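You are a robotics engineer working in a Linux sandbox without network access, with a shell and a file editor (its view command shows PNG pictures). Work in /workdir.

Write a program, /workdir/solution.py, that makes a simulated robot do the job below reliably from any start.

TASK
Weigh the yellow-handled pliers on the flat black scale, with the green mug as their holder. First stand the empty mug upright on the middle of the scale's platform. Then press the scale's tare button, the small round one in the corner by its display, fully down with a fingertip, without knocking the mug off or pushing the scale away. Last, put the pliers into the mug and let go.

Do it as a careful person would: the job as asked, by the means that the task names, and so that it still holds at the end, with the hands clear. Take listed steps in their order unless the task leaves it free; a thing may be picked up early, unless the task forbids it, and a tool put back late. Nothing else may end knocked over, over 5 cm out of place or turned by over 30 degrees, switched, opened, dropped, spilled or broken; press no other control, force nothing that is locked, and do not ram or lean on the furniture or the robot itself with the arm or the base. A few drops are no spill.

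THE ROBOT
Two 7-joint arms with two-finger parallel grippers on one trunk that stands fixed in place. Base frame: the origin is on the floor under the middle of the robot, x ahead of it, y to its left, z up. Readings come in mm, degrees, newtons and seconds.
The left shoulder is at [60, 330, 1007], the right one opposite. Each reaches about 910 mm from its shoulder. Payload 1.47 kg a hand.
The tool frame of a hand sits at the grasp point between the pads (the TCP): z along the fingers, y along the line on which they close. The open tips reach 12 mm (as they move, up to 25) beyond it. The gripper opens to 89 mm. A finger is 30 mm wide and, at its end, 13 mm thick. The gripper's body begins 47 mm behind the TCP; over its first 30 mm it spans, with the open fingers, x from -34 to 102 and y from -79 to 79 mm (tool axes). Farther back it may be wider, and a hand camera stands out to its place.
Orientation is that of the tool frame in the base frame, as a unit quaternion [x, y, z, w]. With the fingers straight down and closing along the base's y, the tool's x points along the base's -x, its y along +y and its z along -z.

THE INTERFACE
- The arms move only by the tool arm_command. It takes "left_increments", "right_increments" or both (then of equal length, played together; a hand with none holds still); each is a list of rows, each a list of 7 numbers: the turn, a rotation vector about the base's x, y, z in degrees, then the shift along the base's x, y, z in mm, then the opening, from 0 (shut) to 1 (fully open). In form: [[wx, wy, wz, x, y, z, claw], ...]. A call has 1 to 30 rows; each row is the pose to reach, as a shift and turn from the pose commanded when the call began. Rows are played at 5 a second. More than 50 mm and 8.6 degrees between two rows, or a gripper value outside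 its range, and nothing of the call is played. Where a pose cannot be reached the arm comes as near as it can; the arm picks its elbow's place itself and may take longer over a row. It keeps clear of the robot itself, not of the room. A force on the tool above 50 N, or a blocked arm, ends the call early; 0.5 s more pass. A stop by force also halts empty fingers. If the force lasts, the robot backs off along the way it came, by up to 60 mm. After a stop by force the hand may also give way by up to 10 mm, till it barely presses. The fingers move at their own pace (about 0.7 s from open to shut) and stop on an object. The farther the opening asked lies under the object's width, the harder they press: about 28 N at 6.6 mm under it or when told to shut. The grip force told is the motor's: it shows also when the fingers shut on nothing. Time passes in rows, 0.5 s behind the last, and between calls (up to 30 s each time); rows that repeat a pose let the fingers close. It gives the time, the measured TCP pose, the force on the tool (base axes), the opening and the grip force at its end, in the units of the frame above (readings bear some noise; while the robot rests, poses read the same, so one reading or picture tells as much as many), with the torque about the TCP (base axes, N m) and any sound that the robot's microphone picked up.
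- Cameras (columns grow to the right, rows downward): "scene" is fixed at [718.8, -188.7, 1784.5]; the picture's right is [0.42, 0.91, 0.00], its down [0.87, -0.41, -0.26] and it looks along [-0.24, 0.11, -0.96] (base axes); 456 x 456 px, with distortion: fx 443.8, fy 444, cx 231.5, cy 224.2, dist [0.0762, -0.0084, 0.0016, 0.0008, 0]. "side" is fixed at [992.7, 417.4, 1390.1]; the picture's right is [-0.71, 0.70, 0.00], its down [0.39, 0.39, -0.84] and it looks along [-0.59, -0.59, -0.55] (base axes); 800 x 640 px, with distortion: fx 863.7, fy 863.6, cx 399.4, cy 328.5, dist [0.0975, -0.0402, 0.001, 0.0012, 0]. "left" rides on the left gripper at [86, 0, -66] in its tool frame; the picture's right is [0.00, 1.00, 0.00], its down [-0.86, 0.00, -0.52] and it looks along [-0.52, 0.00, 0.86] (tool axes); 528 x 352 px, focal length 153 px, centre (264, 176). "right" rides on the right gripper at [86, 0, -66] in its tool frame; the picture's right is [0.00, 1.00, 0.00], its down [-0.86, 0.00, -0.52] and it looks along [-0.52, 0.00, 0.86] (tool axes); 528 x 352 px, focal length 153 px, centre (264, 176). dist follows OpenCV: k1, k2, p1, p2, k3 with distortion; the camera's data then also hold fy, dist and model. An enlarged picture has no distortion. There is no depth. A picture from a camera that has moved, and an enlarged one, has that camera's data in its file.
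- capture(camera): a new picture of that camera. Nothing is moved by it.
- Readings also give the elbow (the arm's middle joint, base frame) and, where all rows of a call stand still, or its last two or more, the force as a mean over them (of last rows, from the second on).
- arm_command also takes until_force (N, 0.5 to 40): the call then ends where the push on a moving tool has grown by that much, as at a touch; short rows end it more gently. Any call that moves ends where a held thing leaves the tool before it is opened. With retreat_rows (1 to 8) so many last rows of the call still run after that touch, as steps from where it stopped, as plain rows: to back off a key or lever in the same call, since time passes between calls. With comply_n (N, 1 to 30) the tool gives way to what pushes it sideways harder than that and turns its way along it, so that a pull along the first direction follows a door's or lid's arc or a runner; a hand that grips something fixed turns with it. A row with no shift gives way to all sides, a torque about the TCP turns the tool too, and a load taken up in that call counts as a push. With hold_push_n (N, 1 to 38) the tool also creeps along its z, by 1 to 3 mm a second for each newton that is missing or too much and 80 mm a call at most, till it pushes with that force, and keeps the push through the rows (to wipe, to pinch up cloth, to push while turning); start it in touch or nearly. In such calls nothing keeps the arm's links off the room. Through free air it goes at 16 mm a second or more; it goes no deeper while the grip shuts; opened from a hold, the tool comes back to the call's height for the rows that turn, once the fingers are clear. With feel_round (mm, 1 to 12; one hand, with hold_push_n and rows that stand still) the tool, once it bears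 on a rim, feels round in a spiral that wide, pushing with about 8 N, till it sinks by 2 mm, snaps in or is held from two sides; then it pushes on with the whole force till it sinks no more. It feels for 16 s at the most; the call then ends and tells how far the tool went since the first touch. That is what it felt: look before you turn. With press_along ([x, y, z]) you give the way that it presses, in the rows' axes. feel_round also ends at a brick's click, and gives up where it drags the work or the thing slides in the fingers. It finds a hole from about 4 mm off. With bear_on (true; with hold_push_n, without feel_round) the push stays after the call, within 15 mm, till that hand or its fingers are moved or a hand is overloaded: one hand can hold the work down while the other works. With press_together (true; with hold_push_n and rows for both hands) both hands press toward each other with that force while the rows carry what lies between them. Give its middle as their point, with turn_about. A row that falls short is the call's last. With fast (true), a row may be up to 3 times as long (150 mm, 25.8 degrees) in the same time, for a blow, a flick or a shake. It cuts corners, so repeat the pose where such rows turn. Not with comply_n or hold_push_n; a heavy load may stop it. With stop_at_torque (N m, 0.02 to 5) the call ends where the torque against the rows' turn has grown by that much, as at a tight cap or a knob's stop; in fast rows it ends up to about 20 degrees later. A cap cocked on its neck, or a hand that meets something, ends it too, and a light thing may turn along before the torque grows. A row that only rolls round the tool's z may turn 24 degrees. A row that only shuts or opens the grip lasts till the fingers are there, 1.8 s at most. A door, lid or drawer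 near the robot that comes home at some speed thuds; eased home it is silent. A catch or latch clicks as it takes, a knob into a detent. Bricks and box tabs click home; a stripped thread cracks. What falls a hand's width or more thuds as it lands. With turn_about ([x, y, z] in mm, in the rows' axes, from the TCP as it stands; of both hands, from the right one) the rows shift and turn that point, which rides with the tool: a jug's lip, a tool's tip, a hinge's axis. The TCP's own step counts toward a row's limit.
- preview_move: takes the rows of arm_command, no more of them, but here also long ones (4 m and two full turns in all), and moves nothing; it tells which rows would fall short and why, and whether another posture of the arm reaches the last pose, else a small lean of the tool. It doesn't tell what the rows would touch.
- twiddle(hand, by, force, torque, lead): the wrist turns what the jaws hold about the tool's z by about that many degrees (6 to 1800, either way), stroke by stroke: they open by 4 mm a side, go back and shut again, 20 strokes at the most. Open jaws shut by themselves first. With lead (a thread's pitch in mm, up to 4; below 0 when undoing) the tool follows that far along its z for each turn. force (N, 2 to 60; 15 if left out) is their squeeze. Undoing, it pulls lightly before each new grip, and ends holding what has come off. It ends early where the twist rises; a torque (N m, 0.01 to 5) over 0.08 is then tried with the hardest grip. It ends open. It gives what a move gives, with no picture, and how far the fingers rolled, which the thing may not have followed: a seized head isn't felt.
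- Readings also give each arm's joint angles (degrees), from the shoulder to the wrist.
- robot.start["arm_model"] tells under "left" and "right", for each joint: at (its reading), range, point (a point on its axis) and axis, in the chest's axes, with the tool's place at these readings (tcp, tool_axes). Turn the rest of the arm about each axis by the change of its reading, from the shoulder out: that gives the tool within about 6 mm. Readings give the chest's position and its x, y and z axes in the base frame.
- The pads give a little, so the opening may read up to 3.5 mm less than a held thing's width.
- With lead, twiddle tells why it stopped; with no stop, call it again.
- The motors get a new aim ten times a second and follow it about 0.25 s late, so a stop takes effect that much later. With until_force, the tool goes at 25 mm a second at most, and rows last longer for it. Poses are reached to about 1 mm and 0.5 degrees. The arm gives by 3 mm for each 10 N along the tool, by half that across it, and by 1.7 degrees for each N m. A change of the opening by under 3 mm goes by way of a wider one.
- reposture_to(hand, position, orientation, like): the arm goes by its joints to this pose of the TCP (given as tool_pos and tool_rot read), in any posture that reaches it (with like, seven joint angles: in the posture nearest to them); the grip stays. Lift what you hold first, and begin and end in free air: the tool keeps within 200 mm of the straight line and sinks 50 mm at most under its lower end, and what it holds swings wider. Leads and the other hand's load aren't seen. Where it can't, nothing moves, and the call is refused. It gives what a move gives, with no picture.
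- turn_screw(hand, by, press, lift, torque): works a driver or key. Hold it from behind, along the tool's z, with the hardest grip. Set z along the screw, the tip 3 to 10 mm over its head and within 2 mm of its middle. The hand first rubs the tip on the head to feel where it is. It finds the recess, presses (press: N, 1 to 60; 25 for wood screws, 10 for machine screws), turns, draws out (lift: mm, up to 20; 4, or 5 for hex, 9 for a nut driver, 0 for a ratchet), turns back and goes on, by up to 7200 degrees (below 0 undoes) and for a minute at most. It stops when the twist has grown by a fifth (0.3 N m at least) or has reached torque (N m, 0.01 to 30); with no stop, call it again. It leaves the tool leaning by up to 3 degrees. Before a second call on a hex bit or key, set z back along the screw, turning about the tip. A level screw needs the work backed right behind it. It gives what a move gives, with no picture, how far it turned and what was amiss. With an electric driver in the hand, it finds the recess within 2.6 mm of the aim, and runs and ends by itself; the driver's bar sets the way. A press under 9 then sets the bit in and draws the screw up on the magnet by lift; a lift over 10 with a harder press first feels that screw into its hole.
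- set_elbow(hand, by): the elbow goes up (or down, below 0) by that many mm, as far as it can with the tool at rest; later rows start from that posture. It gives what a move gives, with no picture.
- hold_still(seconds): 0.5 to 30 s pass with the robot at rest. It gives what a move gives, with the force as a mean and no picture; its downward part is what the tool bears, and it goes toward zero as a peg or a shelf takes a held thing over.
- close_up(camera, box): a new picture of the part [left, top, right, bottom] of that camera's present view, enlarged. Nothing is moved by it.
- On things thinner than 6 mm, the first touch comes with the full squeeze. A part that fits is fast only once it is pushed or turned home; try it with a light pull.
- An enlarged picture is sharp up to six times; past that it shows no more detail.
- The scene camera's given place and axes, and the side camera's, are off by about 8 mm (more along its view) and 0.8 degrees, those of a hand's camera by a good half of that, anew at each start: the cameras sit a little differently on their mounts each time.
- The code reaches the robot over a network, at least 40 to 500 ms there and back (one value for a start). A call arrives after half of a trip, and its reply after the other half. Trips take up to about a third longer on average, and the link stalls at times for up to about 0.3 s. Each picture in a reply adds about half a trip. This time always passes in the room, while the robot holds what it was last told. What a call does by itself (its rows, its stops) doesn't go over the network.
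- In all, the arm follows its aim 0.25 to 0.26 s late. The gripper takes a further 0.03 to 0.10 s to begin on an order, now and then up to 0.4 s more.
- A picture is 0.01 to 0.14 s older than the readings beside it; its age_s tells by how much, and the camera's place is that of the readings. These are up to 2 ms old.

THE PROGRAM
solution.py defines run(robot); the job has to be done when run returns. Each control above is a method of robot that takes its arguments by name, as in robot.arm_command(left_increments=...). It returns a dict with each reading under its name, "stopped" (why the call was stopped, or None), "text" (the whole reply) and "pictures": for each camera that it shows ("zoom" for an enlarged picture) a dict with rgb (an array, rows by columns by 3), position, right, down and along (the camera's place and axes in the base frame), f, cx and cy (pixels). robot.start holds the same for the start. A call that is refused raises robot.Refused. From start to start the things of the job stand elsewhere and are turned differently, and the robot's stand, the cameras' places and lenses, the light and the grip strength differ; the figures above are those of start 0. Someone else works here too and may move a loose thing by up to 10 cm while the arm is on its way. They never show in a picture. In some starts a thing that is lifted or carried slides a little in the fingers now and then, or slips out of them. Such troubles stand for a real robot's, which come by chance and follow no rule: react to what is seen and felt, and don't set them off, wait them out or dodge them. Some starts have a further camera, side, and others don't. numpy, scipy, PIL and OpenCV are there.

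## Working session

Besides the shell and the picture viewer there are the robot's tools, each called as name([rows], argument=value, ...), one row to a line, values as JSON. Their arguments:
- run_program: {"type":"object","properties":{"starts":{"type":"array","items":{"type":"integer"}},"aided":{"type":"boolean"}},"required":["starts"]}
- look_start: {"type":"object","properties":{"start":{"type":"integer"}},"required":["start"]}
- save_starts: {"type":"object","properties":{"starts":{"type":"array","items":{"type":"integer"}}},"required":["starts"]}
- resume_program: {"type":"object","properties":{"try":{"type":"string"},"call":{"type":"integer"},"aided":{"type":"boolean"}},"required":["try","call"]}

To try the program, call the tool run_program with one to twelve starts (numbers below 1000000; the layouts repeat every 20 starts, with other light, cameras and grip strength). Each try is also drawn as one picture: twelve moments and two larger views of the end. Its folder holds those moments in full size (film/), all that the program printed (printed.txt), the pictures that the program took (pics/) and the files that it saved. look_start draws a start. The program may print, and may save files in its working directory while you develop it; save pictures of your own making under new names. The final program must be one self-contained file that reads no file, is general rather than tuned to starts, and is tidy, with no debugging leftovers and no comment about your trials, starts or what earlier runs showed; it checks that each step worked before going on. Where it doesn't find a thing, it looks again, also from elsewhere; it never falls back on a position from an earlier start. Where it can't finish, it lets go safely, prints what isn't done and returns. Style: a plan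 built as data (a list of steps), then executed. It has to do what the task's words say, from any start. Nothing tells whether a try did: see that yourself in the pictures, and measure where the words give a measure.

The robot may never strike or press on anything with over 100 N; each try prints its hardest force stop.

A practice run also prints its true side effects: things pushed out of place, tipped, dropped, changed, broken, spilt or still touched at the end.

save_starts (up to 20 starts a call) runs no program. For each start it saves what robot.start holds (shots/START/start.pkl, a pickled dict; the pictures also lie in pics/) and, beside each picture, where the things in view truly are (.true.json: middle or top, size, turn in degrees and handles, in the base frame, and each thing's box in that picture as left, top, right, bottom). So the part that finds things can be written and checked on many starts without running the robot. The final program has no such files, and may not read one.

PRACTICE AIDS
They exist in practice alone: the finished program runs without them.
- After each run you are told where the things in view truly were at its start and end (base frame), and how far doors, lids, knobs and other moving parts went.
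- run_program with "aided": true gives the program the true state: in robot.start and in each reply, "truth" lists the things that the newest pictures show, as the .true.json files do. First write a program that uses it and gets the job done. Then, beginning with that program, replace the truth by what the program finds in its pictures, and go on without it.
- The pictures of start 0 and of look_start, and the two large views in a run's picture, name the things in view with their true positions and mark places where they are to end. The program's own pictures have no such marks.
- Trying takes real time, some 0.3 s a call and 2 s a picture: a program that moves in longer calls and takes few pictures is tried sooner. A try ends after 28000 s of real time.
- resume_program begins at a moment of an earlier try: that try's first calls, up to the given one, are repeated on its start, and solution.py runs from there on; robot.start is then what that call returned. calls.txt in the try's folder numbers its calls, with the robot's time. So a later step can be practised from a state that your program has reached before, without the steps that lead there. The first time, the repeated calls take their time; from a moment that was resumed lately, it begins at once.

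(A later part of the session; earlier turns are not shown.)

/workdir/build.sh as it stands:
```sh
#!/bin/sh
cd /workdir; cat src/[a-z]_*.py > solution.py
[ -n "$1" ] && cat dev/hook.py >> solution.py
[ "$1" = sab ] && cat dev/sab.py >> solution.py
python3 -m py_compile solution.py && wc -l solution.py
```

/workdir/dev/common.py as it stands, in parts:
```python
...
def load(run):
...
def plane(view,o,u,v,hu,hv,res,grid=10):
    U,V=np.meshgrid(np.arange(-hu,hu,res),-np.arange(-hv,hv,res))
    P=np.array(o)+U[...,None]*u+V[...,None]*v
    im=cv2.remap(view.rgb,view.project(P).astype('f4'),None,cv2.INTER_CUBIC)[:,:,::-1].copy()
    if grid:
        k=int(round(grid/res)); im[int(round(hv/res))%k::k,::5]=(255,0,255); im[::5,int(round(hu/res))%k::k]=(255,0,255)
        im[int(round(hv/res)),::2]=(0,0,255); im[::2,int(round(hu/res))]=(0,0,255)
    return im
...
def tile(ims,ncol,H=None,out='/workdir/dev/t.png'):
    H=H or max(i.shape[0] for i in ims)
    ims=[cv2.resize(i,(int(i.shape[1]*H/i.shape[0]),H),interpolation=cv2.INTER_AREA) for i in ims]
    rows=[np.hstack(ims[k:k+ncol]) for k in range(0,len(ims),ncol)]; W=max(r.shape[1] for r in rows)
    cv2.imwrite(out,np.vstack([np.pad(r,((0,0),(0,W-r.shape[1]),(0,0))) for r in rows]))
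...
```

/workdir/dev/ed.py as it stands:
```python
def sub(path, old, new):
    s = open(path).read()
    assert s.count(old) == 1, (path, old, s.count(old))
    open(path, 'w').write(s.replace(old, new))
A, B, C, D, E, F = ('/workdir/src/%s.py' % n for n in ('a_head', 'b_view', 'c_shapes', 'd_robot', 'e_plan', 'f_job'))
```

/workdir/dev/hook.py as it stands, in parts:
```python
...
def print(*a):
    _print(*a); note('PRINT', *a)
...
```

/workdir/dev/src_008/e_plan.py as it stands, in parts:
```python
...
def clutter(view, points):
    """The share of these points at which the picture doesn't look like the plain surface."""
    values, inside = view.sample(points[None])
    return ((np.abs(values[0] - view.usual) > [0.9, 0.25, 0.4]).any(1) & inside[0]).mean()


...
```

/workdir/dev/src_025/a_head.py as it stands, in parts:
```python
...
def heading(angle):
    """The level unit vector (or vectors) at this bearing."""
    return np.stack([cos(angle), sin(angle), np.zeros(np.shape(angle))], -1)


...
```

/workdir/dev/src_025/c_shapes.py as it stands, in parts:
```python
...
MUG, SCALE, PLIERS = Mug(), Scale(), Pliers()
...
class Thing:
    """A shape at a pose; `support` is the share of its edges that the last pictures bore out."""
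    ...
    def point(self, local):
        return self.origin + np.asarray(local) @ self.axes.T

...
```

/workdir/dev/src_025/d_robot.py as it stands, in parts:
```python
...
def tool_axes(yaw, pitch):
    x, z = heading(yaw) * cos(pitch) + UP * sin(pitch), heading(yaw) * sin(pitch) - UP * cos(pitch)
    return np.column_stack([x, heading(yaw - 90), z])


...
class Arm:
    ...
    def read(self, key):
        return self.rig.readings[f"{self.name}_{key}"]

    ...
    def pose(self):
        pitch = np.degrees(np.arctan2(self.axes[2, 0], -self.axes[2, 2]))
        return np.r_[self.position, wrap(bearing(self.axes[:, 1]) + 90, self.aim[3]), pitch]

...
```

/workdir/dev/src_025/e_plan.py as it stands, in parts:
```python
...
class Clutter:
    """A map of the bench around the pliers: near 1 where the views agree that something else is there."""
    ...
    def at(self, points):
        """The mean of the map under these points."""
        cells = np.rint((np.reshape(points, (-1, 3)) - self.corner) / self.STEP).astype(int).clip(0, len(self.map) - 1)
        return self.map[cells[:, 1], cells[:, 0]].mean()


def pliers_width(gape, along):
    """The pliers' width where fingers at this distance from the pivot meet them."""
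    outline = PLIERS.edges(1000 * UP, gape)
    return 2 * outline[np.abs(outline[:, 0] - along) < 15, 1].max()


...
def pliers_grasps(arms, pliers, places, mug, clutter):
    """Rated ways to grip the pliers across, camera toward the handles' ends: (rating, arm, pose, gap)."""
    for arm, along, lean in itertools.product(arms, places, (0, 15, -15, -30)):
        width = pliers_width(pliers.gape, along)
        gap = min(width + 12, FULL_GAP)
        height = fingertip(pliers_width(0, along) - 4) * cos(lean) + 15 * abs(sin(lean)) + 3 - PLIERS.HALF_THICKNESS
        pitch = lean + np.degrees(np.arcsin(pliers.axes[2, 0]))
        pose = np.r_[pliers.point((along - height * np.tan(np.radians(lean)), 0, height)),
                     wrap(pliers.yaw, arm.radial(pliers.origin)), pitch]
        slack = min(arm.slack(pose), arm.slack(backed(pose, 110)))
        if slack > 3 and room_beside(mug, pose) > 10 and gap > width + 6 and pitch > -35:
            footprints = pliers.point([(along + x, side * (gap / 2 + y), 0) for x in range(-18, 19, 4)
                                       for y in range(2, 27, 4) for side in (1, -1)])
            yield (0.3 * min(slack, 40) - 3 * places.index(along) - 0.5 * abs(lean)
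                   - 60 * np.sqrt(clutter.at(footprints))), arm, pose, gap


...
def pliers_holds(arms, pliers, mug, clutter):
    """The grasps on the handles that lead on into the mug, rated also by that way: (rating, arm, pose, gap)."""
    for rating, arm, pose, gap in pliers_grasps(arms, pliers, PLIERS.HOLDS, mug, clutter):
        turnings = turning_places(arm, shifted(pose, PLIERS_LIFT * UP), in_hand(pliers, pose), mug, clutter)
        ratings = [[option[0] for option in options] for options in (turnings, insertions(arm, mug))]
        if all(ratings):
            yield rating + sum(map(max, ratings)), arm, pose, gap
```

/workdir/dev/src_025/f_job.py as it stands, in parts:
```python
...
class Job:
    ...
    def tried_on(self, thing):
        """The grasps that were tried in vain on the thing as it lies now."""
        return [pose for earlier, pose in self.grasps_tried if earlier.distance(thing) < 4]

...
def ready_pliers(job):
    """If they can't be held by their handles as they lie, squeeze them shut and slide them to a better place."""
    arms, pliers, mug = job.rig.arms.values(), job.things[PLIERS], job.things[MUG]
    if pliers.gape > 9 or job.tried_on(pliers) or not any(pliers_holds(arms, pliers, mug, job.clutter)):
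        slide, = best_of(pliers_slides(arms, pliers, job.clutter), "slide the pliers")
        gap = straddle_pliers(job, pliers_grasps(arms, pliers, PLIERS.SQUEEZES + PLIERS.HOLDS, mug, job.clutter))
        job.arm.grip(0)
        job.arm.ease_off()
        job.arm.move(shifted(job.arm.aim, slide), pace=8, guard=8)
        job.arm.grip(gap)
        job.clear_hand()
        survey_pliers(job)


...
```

run_program(starts=[4013,4033,4053,4000,4001,4002,4003,4004,4005,4008,4011,4014])

```text
start 4013: the program ran to its end; ended at 187 s after 128 calls; force stops 0; side effects: none; picture: runs/025_start4013/film.png
truly, at the start (base frame, mm): mug middle [620.0, 600.0, 847.0], turned -76.0 degrees; kitchen scale pan top [362.0, 458.0, 818.0], turned 45.0 degrees; kitchen scale tare button middle [474.0, 424.0, 819.0], slid to -0.0 (shut 0.0, open 2.0); pliers middle [596.0, 158.0, 808.0], turned -151.0 degrees; kitchen scale middle [375.0, 445.0, 809.0], turned 45.0 degrees; duct tape roll middle [499.0, 253.0, 825.0], turned -7.0 degrees
truly, at the end (base frame, mm): mug middle [353.0, 443.0, 865.0], turned -121.0 degrees; kitchen scale pan top [362.0, 458.0, 818.0], turned 45.0 degrees; kitchen scale tare button middle [475.0, 424.0, 819.0], slid to -0.0 (shut 0.0, open 2.0); pliers middle [375.0, 461.0, 900.0], turned -36.0 degrees; pliers handle middle [365.0, 439.0, 908.0], turned to 0.3 degrees (shut 0.0, open 28.0); kitchen scale middle [375.0, 445.0, 809.0], turned 45.0 degrees; oil dish middle [516.0, -368.0, 820.0], turned -45.0 degrees; paint brush middle [665.0, -297.0, 808.0], turned 139.0 degrees; pencil middle [693.0, -233.0, 804.0], turned -53.0 degrees; glue bottle middle [583.0, -491.0, 887.0], turned -35.0 degrees; beeswax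 block middle [647.0, -400.0, 811.0], turned -33.0 degrees; seam roller middle [722.0, 13.0, 812.0], turned -77.0 degrees
truly, parts that move: kitchen scale tare button slides from 0 (shut) to 2 (open) mm: -0 at the start, -0 to 2 on the way, -0 at the end; pliers handle turns from 0 (shut) to 28 (open) degrees: 0 at the start, 0 to 0.3 on the way, 0.3 at the end; roller wheel turns from 0 (shut) to 360 (open) degrees: -0.2 at the start, -0.2 to -0.2 on the way, -0.2 at the end; tape release button slides from 0 (shut) to 3 (open) mm: -0 at the start, -0 to -0 on the way, -0 at the end; measuring tape slides from 0 (shut) to 50 (open) mm: 44 at the start, 44 to 50 on the way, 44 at the end
Done.
t=183 pics=66 real=291

start 4033: the program ran to its end; ended at 241 s after 130 calls; force stops 0; side effects: none; picture: runs/025_start4033/film.png
truly, at the start (base frame, mm): mug middle [620.0, 600.0, 847.0], turned -76.0 degrees; kitchen scale pan top [362.0, 458.0, 818.0], turned 45.0 degrees; kitchen scale tare button middle [474.0, 424.0, 819.0], slid to -0.0 (shut 0.0, open 2.0); pliers middle [596.0, 158.0, 808.0], turned -151.0 degrees; kitchen scale middle [375.0, 446.0, 809.0], turned 45.0 degrees; duct tape roll middle [499.0, 254.0, 825.0], turned -7.0 degrees
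truly, at the end (base frame, mm): mug middle [353.0, 442.0, 865.0], turned -120.0 degrees; kitchen scale pan top [362.0, 458.0, 818.0], turned 45.0 degrees; kitchen scale tare button middle [474.0, 424.0, 819.0], slid to -0.0 (shut 0.0, open 2.0); pliers middle [374.0, 460.0, 899.0], turned -36.0 degrees; pliers handle middle [364.0, 438.0, 908.0], turned to 0.0 degrees (shut 0.0, open 28.0); kitchen scale middle [375.0, 446.0, 809.0], turned 45.0 degrees; oil dish middle [516.0, -367.0, 820.0], turned -45.0 degrees; paint brush middle [665.0, -297.0, 808.0], turned 139.0 degrees; pencil middle [693.0, -233.0, 804.0], turned -53.0 degrees; glue bottle middle [584.0, -491.0, 887.0], turned -35.0 degrees; beeswax block middle [647.0, -399.0, 811.0], turned -33.0 degrees; seam roller middle [722.0, 14.0, 812.0], turned -77.0 degrees; tape strip middle [617.0, 380.0, 800.0], turned -41.0 degrees
truly, parts that move: kitchen scale tare button slides from 0 (shut) to 2 (open) mm: -0 at the start, -0 to 2 on the way, -0 at the end; pliers handle turns from 0 (shut) to 28 (open) degrees: 0 at the start, 0 to 0 on the way, 0 at the end; roller wheel turns from 0 (shut) to 360 (open) degrees: -0.2 at the start, -0.2 to -0.2 on the way, -0.2 at the end; tape release button slides from 0 (shut) to 3 (open) mm: -0 at the start, -0 to -0 on the way, -0 at the end; measuring tape slides from 0 (shut) to 50 (open) mm: 44 at the start, 44 to 44 on the way, 44 at the end
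Done.
t=234 pics=66 real=334

start 4053: the program ran to its end; ended at 201 s after 128 calls; force stops 0; side effects: none; picture: runs/025_start4053/film.png
truly, at the start (base frame, mm): mug middle [620.0, 600.0, 847.0], turned -76.0 degrees; kitchen scale pan top [362.0, 458.0, 818.0], turned 45.0 degrees; kitchen scale tare button middle [474.0, 424.0, 819.0], slid to -0.0 (shut 0.0, open 2.0); pliers middle [596.0, 158.0, 808.0], turned -151.0 degrees; duct tape roll middle [499.0, 254.0, 825.0], turned -7.0 degrees; kitchen scale middle [375.0, 446.0, 809.0], turned 45.0 degrees; pliers handle middle [576.0, 174.0, 809.0], turned to 0.0 degrees (shut 0.0, open 28.0); roller wheel middle [705.0, 85.0, 816.0], turned to -0.2 degrees (shut 0.0, open 360.0); seam roller middle [722.0, 14.0, 812.0], turned -77.0 degrees
truly, at the end (base frame, mm): mug middle [352.0, 443.0, 865.0], turned -120.0 degrees; kitchen scale pan top [362.0, 458.0, 818.0], turned 45.0 degrees; kitchen scale tare button middle [474.0, 424.0, 819.0], slid to -0.0 (shut 0.0, open 2.0); pliers middle [373.0, 461.0, 899.0], turned -37.0 degrees; pliers handle middle [363.0, 439.0, 908.0], turned to 0.2 degrees (shut 0.0, open 28.0); kitchen scale middle [375.0, 446.0, 809.0], turned 45.0 degrees; oil dish middle [516.0, -367.0, 820.0], turned -45.0 degrees; paint brush middle [665.0, -297.0, 808.0], turned 139.0 degrees; pencil middle [693.0, -233.0, 804.0], turned -53.0 degrees; glue bottle middle [584.0, -491.0, 887.0], turned -35.0 degrees; beeswax block middle [647.0, -399.0, 811.0], turned -33.0 degrees; spray bottle trigger middle [647.0, -578.0, 1025.0], turned to -0.0 degrees (shut 0.0, open 20.0); seam roller middle [722.0, 14.0, 812.0], turned -77.0 degrees; eraser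 middle [781.0, -251.0, 806.0], turned -20.0 degrees
truly, parts that move: kitchen scale tare button slides from 0 (shut) to 2 (open) mm: -0 at the start, -0 to 2 on the way, -0 at the end; pliers handle turns from 0 (shut) to 28 (open) degrees: 0 at the start, 0 to 0.2 on the way, 0.2 at the end; roller wheel turns from 0 (shut) to 360 (open) degrees: -0.2 at the start, -0.2 to -0.2 on the way, -0.2 at the end; tape release button slides from 0 (shut) to 3 (open) mm: -0 at the start, -0 to -0 on the way, -0 at the end; spray bottle trigger turns from 0 (shut) to 20 (open) degrees: -0 at the start, -0 to -0 on the way, -0 at the end
Done.
t=196 pics=66 real=301

start 4000: the program ran to its end; ended at 204 s after 128 calls; force stops 0; side effects: none; picture: runs/025_start4000/film.png
truly, at the start (base frame, mm): mug middle [767.0, 13.0, 847.0], turned -127.0 degrees; kitchen scale pan top [580.0, 68.0, 818.0], turned 0.0 degrees; kitchen scale tare button middle [635.0, -36.0, 819.0], slid to -0.0 (shut 0.0, open 2.0); pliers middle [553.0, -356.0, 808.0], turned 172.0 degrees; duct tape roll middle [532.0, -174.0, 825.0], turned -52.0 degrees; kitchen scale middle [580.0, 50.0, 809.0], turned 0.0 degrees
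truly, at the end (base frame, mm): mug middle [572.0, 53.0, 865.0], turned -116.0 degrees; kitchen scale pan top [580.0, 68.0, 818.0], turned 0.0 degrees; kitchen scale tare button middle [635.0, -36.0, 819.0], slid to -0.0 (shut 0.0, open 2.0); pliers middle [581.0, 81.0, 899.0], turned 39.0 degrees; roller wheel middle [558.0, -439.0, 816.0], turned to -0.2 degrees (shut 0.0, open 360.0); seam roller middle [519.0, -501.0, 812.0], turned -122.0 degrees; duct tape roll middle [532.0, -174.0, 825.0], turned -52.0 degrees; tape release button middle [596.0, -582.0, 817.0], slid to -0.0 (shut 0.0, open 3.0); pliers handle middle [600.0, 65.0, 908.0], turned to 0.4 degrees (shut 0.0, open 28.0); tape measure middle [573.0, -609.0, 817.0], turned -21.0 degrees; tape strip middle [699.0, -460.0, 800.0], turned -86.0 degrees; pencil middle [325.0, -655.0, 804.0], turned -98.0 degrees; measuring tape middle [657.0, -669.0, 817.0], slid to 50.0 (shut 0.0, open 50.0); tape strip middle [705.0, -168.0, 800.0], turned -87.0 degrees
truly, parts that move: kitchen scale tare button slides from 0 (shut) to 2 (open) mm: -0 at the start, -0 to 2 on the way, -0 at the end; pliers handle turns from 0 (shut) to 28 (open) degrees: 0 at the start, 0 to 0.4 on the way, 0.4 at the end; roller wheel turns from 0 (shut) to 360 (open) degrees: -0.2 at the start, -0.2 to -0.2 on the way, -0.2 at the end; tape release button slides from 0 (shut) to 3 (open) mm: -0 at the start, -0 to -0 on the way, -0 at the end; measuring tape slides from 0 (shut) to 50 (open) mm: 44 at the start, 44 to 50 on the way, 50 at the end
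Done.
t=197 pics=66 real=319

start 4001: the program ran to its end; ended at 164 s after 128 calls; force stops 0; side effects: none; picture: runs/025_start4001/film.png
truly, at the start (base frame, mm): mug middle [769.0, 66.0, 847.0], turned 42.0 degrees; kitchen scale pan top [580.0, 118.0, 818.0], turned 0.0 degrees; kitchen scale tare button middle [635.0, 14.0, 819.0], slid to -0.0 (shut 0.0, open 2.0); pliers middle [598.0, -275.0, 808.0], turned 29.0 degrees; kitchen scale middle [580.0, 100.0, 809.0], turned 0.0 degrees; duct tape roll middle [532.0, -124.0, 825.0], turned -52.0 degrees
truly, at the end (base frame, mm): mug middle [590.0, 132.0, 865.0], turned 53.0 degrees; kitchen scale pan top [580.0, 118.0, 818.0], turned 0.0 degrees; kitchen scale tare button middle [635.0, 14.0, 819.0], slid to -0.0 (shut 0.0, open 2.0); pliers middle [581.0, 130.0, 899.0], turned 36.0 degrees; roller wheel middle [558.0, -389.0, 816.0], turned to -0.2 degrees (shut 0.0, open 360.0); seam roller middle [519.0, -451.0, 812.0], turned -122.0 degrees; pliers handle middle [598.0, 113.0, 909.0], turned to 0.1 degrees (shut 0.0, open 28.0); tape release button middle [596.0, -532.0, 817.0], slid to -0.0 (shut 0.0, open 3.0); tape measure middle [573.0, -559.0, 817.0], turned -21.0 degrees; duct tape roll middle [532.0, -124.0, 825.0], turned -52.0 degrees; tape strip middle [699.0, -410.0, 800.0], turned -86.0 degrees; measuring tape middle [610.0, -601.0, 817.0], slid to 44.0 (shut 0.0, open 50.0); kitchen scale middle [580.0, 100.0, 809.0], turned 0.0 degrees; pencil middle [325.0, -605.0, 804.0], turned -98.0 degrees; measuring tape middle [657.0, -619.0, 817.0], slid to 50.0 (shut 0.0, open 50.0)
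truly, parts that move: kitchen scale tare button slides from 0 (shut) to 2 (open) mm: -0 at the start, -0 to 2 on the way, -0 at the end; pliers handle turns from 0 (shut) to 28 (open) degrees: 0 at the start, 0 to 0.1 on the way, 0.1 at the end; roller wheel turns from 0 (shut) to 360 (open) degrees: -0.2 at the start, -0.2 to -0.2 on the way, -0.2 at the end; tape release button slides from 0 (shut) to 3 (open) mm: -0 at the start, -0 to -0 on the way, -0 at the end; measuring tape slides from 0 (shut) to 50 (open) mm: 44 at the start, 44 to 50 on the way, 50 at the end
Done.
t=161 pics=66 real=293

start 4002: the program ran to its end; ended at 195 s after 128 calls; force stops 0; side effects: none; picture: runs/025_start4002/film.png
truly, at the start (base frame, mm): mug middle [853.0, 26.0, 847.0], turned 88.0 degrees; kitchen scale pan top [580.0, 118.0, 818.0], turned 0.0 degrees; kitchen scale tare button middle [635.0, 14.0, 819.0], slid to -0.0 (shut 0.0, open 2.0); pliers middle [594.0, -247.0, 808.0], turned 8.0 degrees; duct tape roll middle [532.0, -124.0, 825.0], turned -52.0 degrees
truly, at the end (base frame, mm): mug middle [583.0, 136.0, 865.0], turned 80.0 degrees; kitchen scale pan top [580.0, 118.0, 818.0], turned 0.0 degrees; kitchen scale tare button middle [635.0, 14.0, 819.0], slid to -0.0 (shut 0.0, open 2.0); pliers middle [581.0, 131.0, 899.0], turned 41.0 degrees; roller wheel middle [558.0, -389.0, 816.0], turned to -0.2 degrees (shut 0.0, open 360.0); seam roller middle [519.0, -451.0, 812.0], turned -122.0 degrees; pliers handle middle [600.0, 116.0, 909.0], turned to 0.0 degrees (shut 0.0, open 28.0); tape release button middle [596.0, -532.0, 817.0], slid to -0.0 (shut 0.0, open 3.0); tape measure middle [573.0, -559.0, 817.0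], turned -21.0 degrees; tape strip middle [699.0, -410.0, 800.0], turned -86.0 degrees; kitchen scale middle [580.0, 100.0, 809.0], turned 0.0 degrees; duct tape roll middle [532.0, -124.0, 825.0], turned -52.0 degrees; pencil middle [325.0, -605.0, 804.0], turned -98.0 degrees; measuring tape middle [657.0, -619.0, 817.0], slid to 50.0 (shut 0.0, open 50.0); eraser middle [375.0, -680.0, 806.0], turned -65.0 degrees; paint brush middle [260.0, -630.0, 808.0], turned 94.0 degrees
truly, parts that move: kitchen scale tare button slides from 0 (shut) to 2 (open) mm: -0 at the start, -0 to 2 on the way, -0 at the end; pliers handle turns from 0 (shut) to 28 (open) degrees: 0 at the start, 0 to 0 on the way, 0 at the end; roller wheel turns from 0 (shut) to 360 (open) degrees: -0.2 at the start, -0.2 to -0.2 on the way, -0.2 at the end; tape release button slides from 0 (shut) to 3 (open) mm: -0 at the start, -0 to -0 on the way, -0 at the end; measuring tape slides from 0 (shut) to 50 (open) mm: 50 at the start, 44 to 50 on the way, 50 at the end
Done.
t=190 pics=66 real=314

start 4003: the program ran to its end; ended at 248 s after 147 calls; force stops 0; side effects: none; picture: runs/025_start4003/film.png
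truly, at the start (base frame, mm): mug middle [752.0, 16.0, 847.0], turned 1.0 degrees; kitchen scale pan top [580.0, 118.0, 818.0], turned 0.0 degrees; kitchen scale tare button middle [635.0, 14.0, 819.0], slid to -0.0 (shut 0.0, open 2.0); pliers middle [557.0, -267.0, 808.0], turned 146.0 degrees; kitchen scale middle [580.0, 100.0, 809.0], turned 0.0 degrees; duct tape roll middle [532.0, -124.0, 825.0], turned -52.0 degrees
truly, at the end (base frame, mm): mug middle [597.0, 116.0, 865.0], turned 3.0 degrees; kitchen scale pan top [580.0, 118.0, 818.0], turned 0.0 degrees; kitchen scale tare button middle [635.0, 14.0, 819.0], slid to -0.0 (shut 0.0, open 2.0); pliers middle [579.0, 128.0, 899.0], turned 45.0 degrees; roller wheel middle [558.0, -389.0, 816.0], turned to -0.2 degrees (shut 0.0, open 360.0); seam roller middle [519.0, -451.0, 812.0], turned -122.0 degrees; pliers handle middle [599.0, 114.0, 908.0], turned to 0.2 degrees (shut 0.0, open 28.0); tape release button middle [596.0, -532.0, 817.0], slid to -0.0 (shut 0.0, open 3.0); tape measure middle [573.0, -559.0, 817.0], turned -21.0 degrees; measuring tape middle [610.0, -601.0, 817.0], slid to 44.0 (shut 0.0, open 50.0); tape strip middle [699.0, -410.0, 800.0], turned -86.0 degrees; kitchen scale middle [580.0, 100.0, 809.0], turned 0.0 degrees; pencil middle [325.0, -605.0, 804.0], turned -98.0 degrees; duct tape roll middle [532.0, -124.0, 825.0], turned -52.0 degrees; measuring tape middle [657.0, -619.0, 817.0], slid to 50.0 (shut 0.0, open 50.0); eraser middle [375.0, -680.0, 806.0], turned -65.0 degrees
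truly, parts that move: kitchen scale tare button slides from 0 (shut) to 2 (open) mm: -0 at the start, -0 to 2 on the way, -0 at the end; pliers handle turns from 0 (shut) to 28 (open) degrees: 0 at the start, 0 to 0.2 on the way, 0.2 at the end; roller wheel turns from 0 (shut) to 360 (open) degrees: -0.2 at the start, -0.2 to -0.2 on the way, -0.2 at the end; tape release button slides from 0 (shut) to 3 (open) mm: -0 at the start, -0 to -0 on the way, -0 at the end; measuring tape slides from 0 (shut) to 50 (open) mm: 44 at the start, 44 to 50 on the way, 50 at the end
stand the mug on the middle of the platform: the mug can't be seen at the expected place
Done.
t=241 pics=78 real=387

start 4004: the program ran to its end; ended at 170 s after 128 calls; force stops 0; side effects: none; picture: runs/025_start4004/film.png
truly, at the start (base frame, mm): mug middle [773.0, 78.0, 847.0], turned -41.0 degrees; kitchen scale pan top [580.0, 168.0, 818.0], turned 0.0 degrees; kitchen scale tare button middle [635.0, 64.0, 819.0], slid to -0.0 (shut 0.0, open 2.0); pliers middle [580.0, -223.0, 808.0], turned -121.0 degrees; duct tape roll middle [532.0, -74.0, 825.0], turned -52.0 degrees; pliers handle middle [554.0, -220.0, 809.0], turned to 0.0 degrees (shut 0.0, open 28.0); kitchen scale middle [580.0, 150.0, 809.0], turned 0.0 degrees; roller wheel middle [558.0, -339.0, 816.0], turned to -0.2 degrees (shut 0.0, open 360.0); seam roller middle [519.0, -401.0, 812.0], turned -122.0 degrees
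truly, at the end (base frame, mm): mug middle [596.0, 162.0, 865.0], turned -10.0 degrees; kitchen scale pan top [580.0, 168.0, 818.0], turned 0.0 degrees; kitchen scale tare button middle [635.0, 64.0, 819.0], slid to -0.0 (shut 0.0, open 2.0); pliers middle [577.0, 178.0, 900.0], turned 47.0 degrees; roller wheel middle [558.0, -339.0, 816.0], turned to -0.2 degrees (shut 0.0, open 360.0); seam roller middle [519.0, -401.0, 812.0], turned -122.0 degrees; pliers handle middle [599.0, 161.0, 909.0], turned to 3.1 degrees (shut 0.0, open 28.0); tape release button middle [596.0, -482.0, 817.0], slid to -0.0 (shut 0.0, open 3.0); tape measure middle [573.0, -509.0, 817.0], turned -21.0 degrees; measuring tape middle [610.0, -551.0, 817.0], slid to 44.0 (shut 0.0, open 50.0); tape strip middle [699.0, -360.0, 800.0], turned -86.0 degrees; kitchen scale middle [580.0, 150.0, 809.0], turned 0.0 degrees; duct tape roll middle [532.0, -74.0, 825.0], turned -52.0 degrees; pencil middle [325.0, -555.0, 804.0], turned -98.0 degrees; measuring tape middle [657.0, -569.0, 817.0], slid to 50.0 (shut 0.0, open 50.0); paint brush middle [260.0, -580.0, 808.0], turned 94.0 degrees
truly, parts that move: kitchen scale tare button slides from 0 (shut) to 2 (open) mm: -0 at the start, -0 to 2 on the way, -0 at the end; pliers handle turns from 0 (shut) to 28 (open) degrees: 0 at the start, 0 to 3.1 on the way, 3.1 at the end; roller wheel turns from 0 (shut) to 360 (open) degrees: -0.2 at the start, -0.2 to -0.2 on the way, -0.2 at the end; tape release button slides from 0 (shut) to 3 (open) mm: -0 at the start, -0 to -0 on the way, -0 at the end; measuring tape slides from 0 (shut) to 50 (open) mm: 44 at the start, 44 to 50 on the way, 50 at the end
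Done.
t=167 pics=66 real=305

start 4005: the program ran to its end; ended at 215 s after 141 calls; force stops 0; side effects: none; picture: runs/025_start4005/film.png
truly, at the start (base frame, mm): mug middle [775.0, 5.0, 847.0], turned 82.0 degrees; kitchen scale pan top [580.0, 68.0, 818.0], turned 0.0 degrees; kitchen scale tare button middle [635.0, -36.0, 819.0], slid to -0.0 (shut 0.0, open 2.0); pliers middle [579.0, -295.0, 808.0], turned 2.0 degrees; duct tape roll middle [532.0, -174.0, 825.0], turned -52.0 degrees; kitchen scale middle [580.0, 50.0, 809.0], turned 0.0 degrees; pliers handle middle [590.0, -319.0, 809.0], turned to 0.0 degrees (shut 0.0, open 28.0)
truly, at the end (base frame, mm): mug middle [584.0, 85.0, 865.0], turned 71.0 degrees; kitchen scale pan top [580.0, 68.0, 818.0], turned 0.0 degrees; kitchen scale tare button middle [635.0, -36.0, 819.0], slid to -0.0 (shut 0.0, open 2.0); pliers middle [580.0, 79.0, 899.0], turned 37.0 degrees; roller wheel middle [558.0, -439.0, 816.0], turned to -0.2 degrees (shut 0.0, open 360.0); seam roller middle [519.0, -501.0, 812.0], turned -122.0 degrees; duct tape roll middle [532.0, -174.0, 825.0], turned -52.0 degrees; pliers handle middle [598.0, 63.0, 909.0], turned to -0.0 degrees (shut 0.0, open 28.0); tape release button middle [596.0, -582.0, 817.0], slid to -0.0 (shut 0.0, open 3.0); tape measure middle [573.0, -609.0, 817.0], turned -21.0 degrees; tape strip middle [699.0, -460.0, 800.0], turned -86.0 degrees; measuring tape middle [610.0, -651.0, 817.0], slid to 44.0 (shut 0.0, open 50.0); pencil middle [325.0, -655.0, 804.0], turned -98.0 degrees; kitchen scale middle [580.0, 50.0, 809.0], turned 0.0 degrees; tape strip middle [705.0, -168.0, 800.0], turned -87.0 degrees; measuring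 tape middle [657.0, -669.0, 817.0], slid to 50.0 (shut 0.0, open 50.0)
truly, parts that move: kitchen scale tare button slides from 0 (shut) to 2 (open) mm: -0 at the start, -0 to 2 on the way, -0 at the end; pliers handle turns from 0 (shut) to 28 (open) degrees: 0 at the start, 0 to 0 on the way, -0 at the end; roller wheel turns from 0 (shut) to 360 (open) degrees: -0.2 at the start, -0.2 to -0.2 on the way, -0.2 at the end; tape release button slides from 0 (shut) to 3 (open) mm: -0 at the start, -0 to -0 on the way, -0 at the end; measuring tape slides from 0 (shut) to 50 (open) mm: 44 at the start, 44 to 50 on the way, 50 at the end
stand the mug on the middle of the platform: the mug can't be seen at the expected place
Done.
t=210 pics=74 real=345

start 4008: the program ran to its end; ended at 256 s after 147 calls; force stops 0; side effects: none; picture: runs/025_start4008/film.png
truly, at the start (base frame, mm): mug middle [799.0, 27.0, 847.0], turned 139.0 degrees; kitchen scale pan top [580.0, 118.0, 818.0], turned 0.0 degrees; kitchen scale tare button middle [635.0, 14.0, 819.0], slid to -0.0 (shut 0.0, open 2.0); pliers middle [580.0, -273.0, 808.0], turned -121.0 degrees; duct tape roll middle [532.0, -124.0, 825.0], turned -52.0 degrees; pliers handle middle [554.0, -270.0, 809.0], turned to 0.0 degrees (shut 0.0, open 28.0); kitchen scale middle [580.0, 100.0, 809.0], turned 0.0 degrees; roller wheel middle [558.0, -389.0, 816.0], turned to -0.2 degrees (shut 0.0, open 360.0)
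truly, at the end (base frame, mm): mug middle [567.0, 128.0, 865.0], turned 140.0 degrees; kitchen scale pan top [580.0, 118.0, 818.0], turned 0.0 degrees; kitchen scale tare button middle [635.0, 14.0, 819.0], slid to -0.0 (shut 0.0, open 2.0); pliers middle [580.0, 129.0, 899.0], turned 45.0 degrees; roller wheel middle [558.0, -389.0, 816.0], turned to -0.2 degrees (shut 0.0, open 360.0); seam roller middle [519.0, -451.0, 812.0], turned -122.0 degrees; pliers handle middle [600.0, 115.0, 908.0], turned to -0.0 degrees (shut 0.0, open 28.0); tape release button middle [596.0, -532.0, 817.0], slid to -0.0 (shut 0.0, open 3.0); tape measure middle [573.0, -559.0, 817.0], turned -21.0 degrees; measuring tape middle [610.0, -601.0, 817.0], slid to 44.0 (shut 0.0, open 50.0); tape strip middle [699.0, -410.0, 800.0], turned -86.0 degrees; kitchen scale middle [580.0, 100.0, 809.0], turned 0.0 degrees; pencil middle [325.0, -605.0, 804.0], turned -98.0 degrees; duct tape roll middle [532.0, -124.0, 825.0], turned -52.0 degrees; measuring tape middle [657.0, -619.0, 817.0], slid to 50.0 (shut 0.0, open 50.0); eraser middle [375.0, -680.0, 806.0], turned -65.0 degrees
truly, parts that move: kitchen scale tare button slides from 0 (shut) to 2 (open) mm: -0 at the start, -0 to 2 on the way, -0 at the end; pliers handle turns from 0 (shut) to 28 (open) degrees: 0 at the start, 0 to 0 on the way, -0 at the end; roller wheel turns from 0 (shut) to 360 (open) degrees: -0.2 at the start, -0.2 to -0.2 on the way, -0.2 at the end; tape release button slides from 0 (shut) to 3 (open) mm: -0 at the start, -0 to -0 on the way, -0 at the end; measuring tape slides from 0 (shut) to 50 (open) mm: 44 at the start, 44 to 50 on the way, 50 at the end
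stand the mug on the middle of the platform: the mug can't be seen at the expected place
Done.
t=250 pics=75 real=380

start 4011: the program ran to its end; ended at 331 s after 215 calls; force stops 0; side effects: none; picture: runs/025_start4011/film.png
truly, at the start (base frame, mm): mug middle [771.0, 73.0, 847.0], turned 15.0 degrees; kitchen scale pan top [580.0, 118.0, 818.0], turned 0.0 degrees; kitchen scale tare button middle [635.0, 14.0, 819.0], slid to -0.0 (shut 0.0, open 2.0); pliers middle [662.0, -266.0, 808.0], turned -87.0 degrees; kitchen scale middle [580.0, 100.0, 809.0], turned 0.0 degrees; duct tape roll middle [532.0, -124.0, 825.0], turned -52.0 degrees
truly, at the end (base frame, mm): mug middle [597.0, 119.0, 865.0], turned 13.0 degrees; kitchen scale pan top [580.0, 118.0, 818.0], turned 0.0 degrees; kitchen scale tare button middle [635.0, 14.0, 819.0], slid to -0.0 (shut 0.0, open 2.0); pliers middle [579.0, 128.0, 899.0], turned 44.0 degrees; roller wheel middle [558.0, -389.0, 816.0], turned to -0.2 degrees (shut 0.0, open 360.0); seam roller middle [519.0, -451.0, 812.0], turned -122.0 degrees; pliers handle middle [599.0, 114.0, 908.0], turned to -0.0 degrees (shut 0.0, open 28.0); tape release button middle [596.0, -532.0, 817.0], slid to -0.0 (shut 0.0, open 3.0); tape measure middle [573.0, -559.0, 817.0], turned -21.0 degrees; tape strip middle [699.0, -410.0, 800.0], turned -86.0 degrees; duct tape roll middle [532.0, -124.0, 825.0], turned -52.0 degrees; measuring tape middle [610.0, -601.0, 817.0], slid to 44.0 (shut 0.0, open 50.0); kitchen scale middle [580.0, 100.0, 809.0], turned 0.0 degrees; pencil middle [325.0, -605.0, 804.0], turned -98.0 degrees; measuring tape middle [657.0, -619.0, 817.0], slid to 50.0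 (shut 0.0, open 50.0); eraser middle [375.0, -680.0, 806.0], turned -65.0 degrees
truly, parts that move: kitchen scale tare button slides from 0 (shut) to 2 (open) mm: -0 at the start, -0 to 2 on the way, -0 at the end; pliers handle turns from 0 (shut) to 28 (open) degrees: 0 at the start, 0 to 0 on the way, -0 at the end; roller wheel turns from 0 (shut) to 360 (open) degrees: -0.2 at the start, -0.2 to -0.2 on the way, -0.2 at the end; tape release button slides from 0 (shut) to 3 (open) mm: -0 at the start, -0 to -0 on the way, -0 at the end; measuring tape slides from 0 (shut) to 50 (open) mm: 44 at the start, 44 to 50 on the way, 50 at the end
put the pliers into the mug: the pliers can't be seen at the expected place
put the pliers into the mug: the right arm stopped: stopped in row 8 (right hand): the held thing left the tool; the commanded pose is now the measured one
Done.
t=326 pics=111 real=548

start 4014: the program ran to its end; ended at 363 s after 197 calls; force stops 0; side effects: none; picture: runs/025_start4014/film.png
truly, at the start (base frame, mm): mug middle [868.0, -53.0, 847.0], turned -177.0 degrees; kitchen scale pan top [580.0, 68.0, 818.0], turned 0.0 degrees; kitchen scale tare button middle [635.0, -36.0, 819.0], slid to -0.0 (shut 0.0, open 2.0); pliers middle [581.0, -313.0, 808.0], turned -165.0 degrees; duct tape roll middle [532.0, -174.0, 825.0], turned -52.0 degrees; kitchen scale middle [580.0, 50.0, 809.0], turned 0.0 degrees; pliers handle middle [565.0, -293.0, 809.0], turned to 0.0 degrees (shut 0.0, open 28.0)
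truly, at the end (base frame, mm): mug middle [562.0, 66.0, 865.0], turned -172.0 degrees; kitchen scale pan top [580.0, 68.0, 818.0], turned 0.0 degrees; kitchen scale tare button middle [635.0, -36.0, 819.0], slid to -0.0 (shut 0.0, open 2.0); pliers middle [581.0, 81.0, 899.0], turned 41.0 degrees; roller wheel middle [558.0, -439.0, 816.0], turned to -0.2 degrees (shut 0.0, open 360.0); seam roller middle [519.0, -501.0, 812.0], turned -122.0 degrees; pliers handle middle [600.0, 64.0, 909.0], turned to 1.8 degrees (shut 0.0, open 28.0); duct tape roll middle [533.0, -173.0, 825.0], turned -52.0 degrees; tape release button middle [596.0, -582.0, 817.0], slid to -0.0 (shut 0.0, open 3.0); tape measure middle [573.0, -609.0, 817.0], turned -21.0 degrees; tape strip middle [699.0, -460.0, 800.0], turned -86.0 degrees; measuring tape middle [610.0, -651.0, 817.0], slid to 44.0 (shut 0.0, open 50.0); kitchen scale middle [580.0, 50.0, 809.0], turned 0.0 degrees; pencil middle [325.0, -655.0, 804.0], turned -98.0 degrees; measuring tape middle [657.0, -669.0, 817.0], slid to 50.0 (shut 0.0, open 50.0); tape strip middle [705.0, -168.0, 800.0], turned -87.0 degrees
truly, parts that move: kitchen scale tare button slides from 0 (shut) to 2 (open) mm: -0 at the start, -0 to 2 on the way, -0 at the end; pliers handle turns from 0 (shut) to 28 (open) degrees: 0 at the start, 0 to 1.8 on the way, 1.8 at the end; roller wheel turns from 0 (shut) to 360 (open) degrees: -0.2 at the start, -0.2 to -0.2 on the way, -0.2 at the end; tape release button slides from 0 (shut) to 3 (open) mm: -0 at the start, -0 to -0 on the way, -0 at the end; measuring tape slides from 0 (shut) to 50 (open) mm: 44 at the start, 44 to 50 on the way, 50 at the end
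put the pliers into the mug: the pliers can't be seen at the expected place
put the pliers into the mug: the right arm stopped: stopped in row 5 (right hand): the force on the tool changed by as much as was asked; the commanded pose now lies on the row's line, as far along as the tool got
Done.
t=355 pics=104 real=533
```

```bash
cd /workdir && grep -E "pliers|PRINT" runs/025_start4014/trace.txt | cut -c1-230 | sed -E "s/ q \[[^]]*\] E \[[^]]*\]//; s/straddle_pliers\///; s/0,0:.*//" | grep -v -E "clear_hand|swing|/grip" | head -34; cat dev/v.py
```

```text
SEE 44 ['s', 'l', 'r'] pliers [ 628.5 -290.3  808. ] yaw -165 tilt 0 gape 1 s 0.84 
   161.4 r pick_pliers/approach/go [ 545.9 -313.3  933.  -164.8   -0.2] F [0.5, 0.2, -0.4] gap 77.0 0.0  
SEE 50 ['r'] pliers [ 629.7 -289.4  808. ] yaw -165 tilt 0 gape 0 s 0.89
   165.1 r pick_pliers/approach/go [ 547.5 -311.7  888.2 -164.7   -0.2] F [-0.4, 0.3, 0.0] gap 77.0 0.0  
SEE 51 ['r'] pliers [ 585.  -278.7  808. ] yaw 171 tilt 0 gape 1 s 0.74
PRINT put the pliers into the mug: the pliers can't be seen at the expected place
SEE 58 ['s', 'l', 'r'] pliers [ 584.1 -280.6  808. ] yaw 171 tilt 0 gape 1 s 0.79 
   206.9 r pick_pliers/approach/go [ 500.4 -266.6  932.5  170.7    0.2] F [0.3, -0.2, -0.9] gap 76.8 0.0  
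SEE 64 ['r'] pliers [ 585.2 -280.2  808. ] yaw 171 tilt 0 gape 0 s 0.86
   210.6 r pick_pliers/approach/go [ 500.9 -266.3  887.8  170.7    0.2] F [0.7, 0.5, 0.4] gap 76.8 0.0  
SEE 65 ['r'] pliers [ 585.6 -279.7  808. ] yaw 171 tilt 0 gape 0 s 0.81
   213.6 r pick_pliers/approach/go [ 501.6 -266.4  865.5  170.7    0.2] F [0.8, 0.3, 0.1] gap 76.8 0.0 stopped in row 5 (right hand): the force on the tool 
PRINT put the pliers into the mug: the right arm stopped: stopped in row 5 (right hand): the force on the tool changed by as much as was asked; the commanded pose now lies on the row's line, as far along as the tool got
SEE 72 ['s', 'l', 'r'] pliers [ 584.1 -280.5  808. ] yaw 171 tilt 0 gape 1 s 0.80 
   247.9 r ready_pliers/approach/go [ 602.3 -283.6  936.8  170.5   -0.1] F [0.6, 0.5, -1.0] gap 35.4 0.1  
SEE 78 ['r'] pliers [ 583.5 -279.5  808. ] yaw 171 tilt 0 gape 1 s 0.87
   251.7 r ready_pliers/approach/go [ 602.7 -282.6  892.2  170.5   -0.1] F [0.2, 1.5, 0.0] gap 35.2 0.1  
SEE 79 ['r'] pliers [ 583.9 -279.9  808. ] yaw 171 tilt 0 gape 1 s 0.77
   255.1 r ready_pliers/approach/go [ 603.  -283.4  855.2  170.5   -0.1] F [0.7, -1.2, -0.2] gap 35.7 0.1  
SEE 80 ['r'] pliers [ 584.8 -280.2  808. ] yaw 170 tilt 0 gape 0 s 0.67
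   258.2 r ready_pliers/approach/go [ 604.6 -283.3  826.8  170.5   -0.1] F [0.3, -0.4, -0.9] gap 35.3 0.0  
SEE 81 ['r'] pliers [ 584.9 -280.5  808. ] yaw 170 tilt 0 gape 0 s 0.57
   265.6 r ready_pliers [ 629.8 -327.   826.7  170.5   -0.2] F [0.6, 0.3, -0.2] gap 23.0 28.3  
SEE 82 ['s', 'l', 'r'] pliers [ 609.2 -323.5  808. ] yaw 171 tilt 0 gape 1 s 0.85 
   296.7 r pick_pliers/approach/go [ 525.1 -311.   933.3  170.8    0.2] F [-0.1, 0.7, -0.8] gap 76.9 0.1  
SEE 88 ['r'] pliers [ 609.7 -322.8  808. ] yaw 171 tilt 0 gape 0 s 0.89
   300.4 r pick_pliers/approach/go [ 525.6 -309.9  887.6  170.8    0.2] F [0.3, 0.4, 0.0] gap 76.9 0.1  
SEE 89 ['r'] pliers [ 609.7 -322.6  808. ] yaw 171 tilt 0 gape 0 s 0.83
   303.7 r pick_pliers/approach/go [ 525.4 -310.2  850.7  170.8    0.2] F [0.4, 0.5, 0.3] gap 76.9 0.1  
SEE 90 ['r'] pliers [ 608.3 -322.2  808. ] yaw 171 tilt 0 gape 1 s 0.70
   306.8 r pick_pliers/approach/go [ 524.1 -308.9  822.7  170.8    0.2] F [-0.2, -0.1, 0.3] gap 76.9 0.1  
SEE 91 ['r'] pliers [ 608.5 -321.9  808. ] yaw 171 tilt 0 gape 1 s 0.57
   312.3 r pick_pliers/lift/go [ 524.1 -309.6  898.6  170.8    0.2] F [1.1, 0.4, -2.3] gap 57.8 28.2  
   321.0 r carry_pliers/go [ 720.9 -251.   898.     7.1   15. ] F [-0.3, 0.8, -2.3] gap 57.8 28.0  
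exec(open('/workdir/dev/common.py').read())
run=sys.argv[1]; L=load(run); ncol=int(sys.argv[2]); H=int(sys.argv[3]); S={'mug':MUG,'scale':SCALE,'pliers':PLIERS}
idx=[]
for a in sys.argv[4:]:
    idx+=list(range(*map(int,a.split(':')))) if ':' in a else [int(a)]
ims=[]
for i in idx:
    l=L[i]; im=draw(l['view'],*[Thing(S[f[0]],*f[1:]) for f in l.get('fits',[])])
    cv2.putText(im,f"{i} {l['cam']} {l['tag'][:40]}",(3,16),0,.6,(0,255,255),2); ims.append(im)
tile(ims,ncol,H)
```

```bash
cd /workdir && cat > dev/foot.py <<'E'
exec(open('/workdir/dev/plan.py').read().split('ims=[]')[0])
ims=[]
for run in sys.argv[1:]:
    try: L=load(run)
    except FileNotFoundError: continue
    for k,l in enumerate(L):
        if l['tag'].startswith('survey_pliers/look') or l['tag'].endswith('_pliers/survey_pliers/look'):
            if l['cam']!='scene': continue
            p=Thing(PLIERS,*[f for m in L[:k] for f in m['fits'] if f[0]=='pliers'][-1][1:])
            c=Clutter([m['view'] for m in L[k:k+3]],p)
            cl=[c.at(p.point([(along + x, side * (pliers_width(p.gape,along)/2+6 + y), 0) for x in range(-18, 19, 4) for y in range(2, 27, 4) for side in (1, -1)])) for along in PLIERS.HOLDS]
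            if min(cl)>0.02: print(run,k,p.origin,'%.0f'%p.yaw,' '.join('%.3f'%x for x in cl)); ims.append(plane(L[k]['view'],p.middle,heading(0),heading(90),150,150,1,0))
tile(ims,6,250)
E
python3 dev/foot.py $(cd runs; ls -d 024_* 025_*)
```

```text
024_start3018 47 [ 612.6 -223.   808.3] -175 0.104 0.109 0.073 0.083 0.050
024_start3038 47 [ 614.5 -223.4  808.2] -175 0.087 0.105 0.060 0.087 0.043
025_start4011 47 [ 649.6 -215.3  808.2] -87 0.039 0.036 0.040 0.038 0.044
025_start4014 61 [ 584.1 -280.6  808. ] 171 0.207 0.223 0.156 0.215 0.119
025_start4014 75 [ 584.1 -280.5  808. ] 171 0.206 0.224 0.154 0.215 0.115
```

View /workdir/dev/t.png

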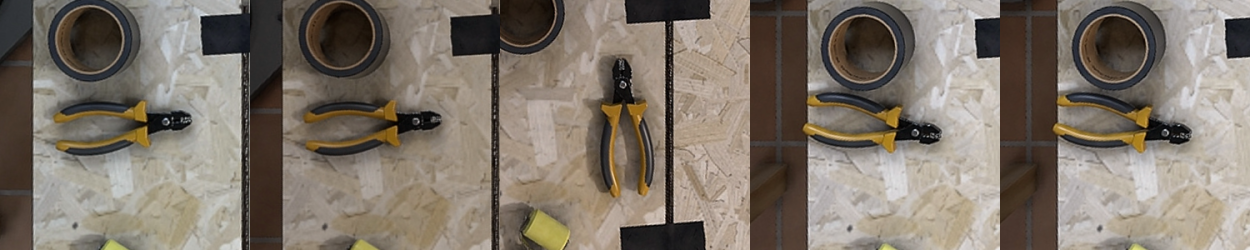

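```bash
cd /workdir && python3 - <<'E'
exec(open('/workdir/dev/ed.py').read())
sub(E, '''        return self.map[cells[:, 1], cells[:, 0]].mean()
''', '''        return self.map[cells[:, 1], cells[:, 0]].mean()

    def under_fingers(self, pose, gap):
        """The mean of the map where fingers with this gap come down."""
        patches = [(x, side * (gap / 2 + y), 0) for x in range(-18, 19, 4) for y in range(2, 27, 4) for side in (1, -1)]
        return self.at(pose[:3] + patches @ tool_axes(*pose[3:]).T)
''')
sub(E, '''            footprints = pliers.point([(along + x, side * (gap / 2 + y), 0) for x in range(-18, 19, 4)
                                       for y in range(2, 27, 4) for side in (1, -1)])
''', '')
sub(E, "np.sqrt(clutter.at(footprints))", "np.sqrt(clutter.under_fingers(pose, gap))")
sub(F, '''    if pliers.gape > 9 or job.tried_on(pliers) or not any(pliers_holds(arms, pliers, mug, job.clutter)):
''', '''    holds = pliers_holds(arms, pliers, mug, job.clutter)
    cramped = all(job.clutter.under_fingers(pose, gap) > 0.09 for *_, pose, gap in holds)
    if cramped or pliers.gape > 9 or job.tried_on(pliers):
''')
E
python3 dev/plan.py 024_start3013 024_start3015 024_start3018 021_start2016 025_start4014 | sed -E 's/slide [^]]*\].* ([0-9.]+s)/\1/'; ./build.sh dev; awk 'length>120' src/*.py; grep -n "close_up" runs/025_start4014/calls.txt | head -0; sed -n '95,112p' runs/025_start4014/calls.txt
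```

```text
024_start3013 l along 85 [ 562.6  150.2  822.7 -151.     0. ] -> [705.2 236.8 897.7  -8.2  15. ] 3.1s
024_start3015 r along 62 [ 539.1 -304.2  821.9  -20.3    0. ] -> [ 735.1 -200.7  896.9   10.8   15. ] 1.8s
024_start3018 r along 85 [ 527.9 -231.1  823.2  185.4    0. ] -> [ 719.2 -206.1  898.2   10.6   15. ] 2.6s
021_start2016 r along 73 [ 633.8 -366.3  822.3  -13.8    0. ] -> [ 717.4 -258.2  897.3    6.2   15. ] 1.3s
025_start4014 r along 85 [ 546.5 -312.8  822.8 -164.6    0. ] -> [ 752.5 -269.3  897.8    5.    15. ] 1.8s
1417 solution.py
95 161.8 s close_up
96 165.1 s arm_command
97 165.5 s close_up
98 168.1 s arm_command
99 169.7 s arm_command
100 171.2 s arm_command
101 177.3 s reposture_to
102 177.6 s close_up
103 178.2 s close_up
104 178.7 s close_up
105 182.4 s close_up
106 183.0 s close_up
107 183.5 s close_up
108 184.1 s close_up
109 184.7 s close_up
110 185.2 s close_up
111 197.1 s close_up
112 197.7 s close_up
```

resume_program(try="025_start4014", call=101)

```text
start 4014: the program ran to its end; ended at 355 s after 101 calls; force stops 0; side effects: none; picture: runs/026_start4014/film.png
truly, at the start (base frame, mm): mug middle [868.0, -53.0, 847.0], turned -177.0 degrees; kitchen scale pan top [580.0, 68.0, 818.0], turned 0.0 degrees; kitchen scale tare button middle [635.0, -36.0, 819.0], slid to -0.0 (shut 0.0, open 2.0); pliers middle [581.0, -313.0, 808.0], turned -165.0 degrees; duct tape roll middle [532.0, -174.0, 825.0], turned -52.0 degrees; kitchen scale middle [580.0, 50.0, 809.0], turned 0.0 degrees; pliers handle middle [565.0, -293.0, 809.0], turned to 0.0 degrees (shut 0.0, open 28.0)
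truly, at the end (base frame, mm): mug middle [562.0, 67.0, 865.0], turned -173.0 degrees; kitchen scale pan top [580.0, 68.0, 818.0], turned 0.0 degrees; kitchen scale tare button middle [635.0, -36.0, 819.0], slid to -0.0 (shut 0.0, open 2.0); pliers middle [580.0, 82.0, 899.0], turned 41.0 degrees; roller wheel middle [558.0, -439.0, 816.0], turned to -0.2 degrees (shut 0.0, open 360.0); seam roller middle [519.0, -501.0, 812.0], turned -122.0 degrees; duct tape roll middle [532.0, -174.0, 825.0], turned -52.0 degrees; pliers handle middle [600.0, 67.0, 908.0], turned to 0.3 degrees (shut 0.0, open 28.0); tape release button middle [596.0, -582.0, 817.0], slid to -0.0 (shut 0.0, open 3.0); tape measure middle [573.0, -609.0, 817.0], turned -21.0 degrees; tape strip middle [699.0, -460.0, 800.0], turned -86.0 degrees; measuring tape middle [610.0, -651.0, 817.0], slid to 44.0 (shut 0.0, open 50.0); tape strip middle [705.0, -168.0, 800.0], turned -87.0 degrees; kitchen scale middle [580.0, 50.0, 809.0], turned 0.0 degrees; pencil middle [325.0, -655.0, 804.0], turned -98.0 degrees
truly, parts that move: kitchen scale tare button slides from 0 (shut) to 2 (open) mm: -0 at the start, -0 to 2 on the way, -0 at the end; pliers handle turns from 0 (shut) to 28 (open) degrees: 0 at the start, 0 to 0.3 on the way, 0.3 at the end; roller wheel turns from 0 (shut) to 360 (open) degrees: -0.2 at the start, -0.2 to -0.2 on the way, -0.2 at the end; tape release button slides from 0 (shut) to 3 (open) mm: -0 at the start, -0 to -0 on the way, -0 at the end; measuring tape slides from 0 (shut) to 50 (open) mm: 44 at the start, 44 to 50 on the way, 44 at the end
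Done.
t=349 pics=53 real=280
```

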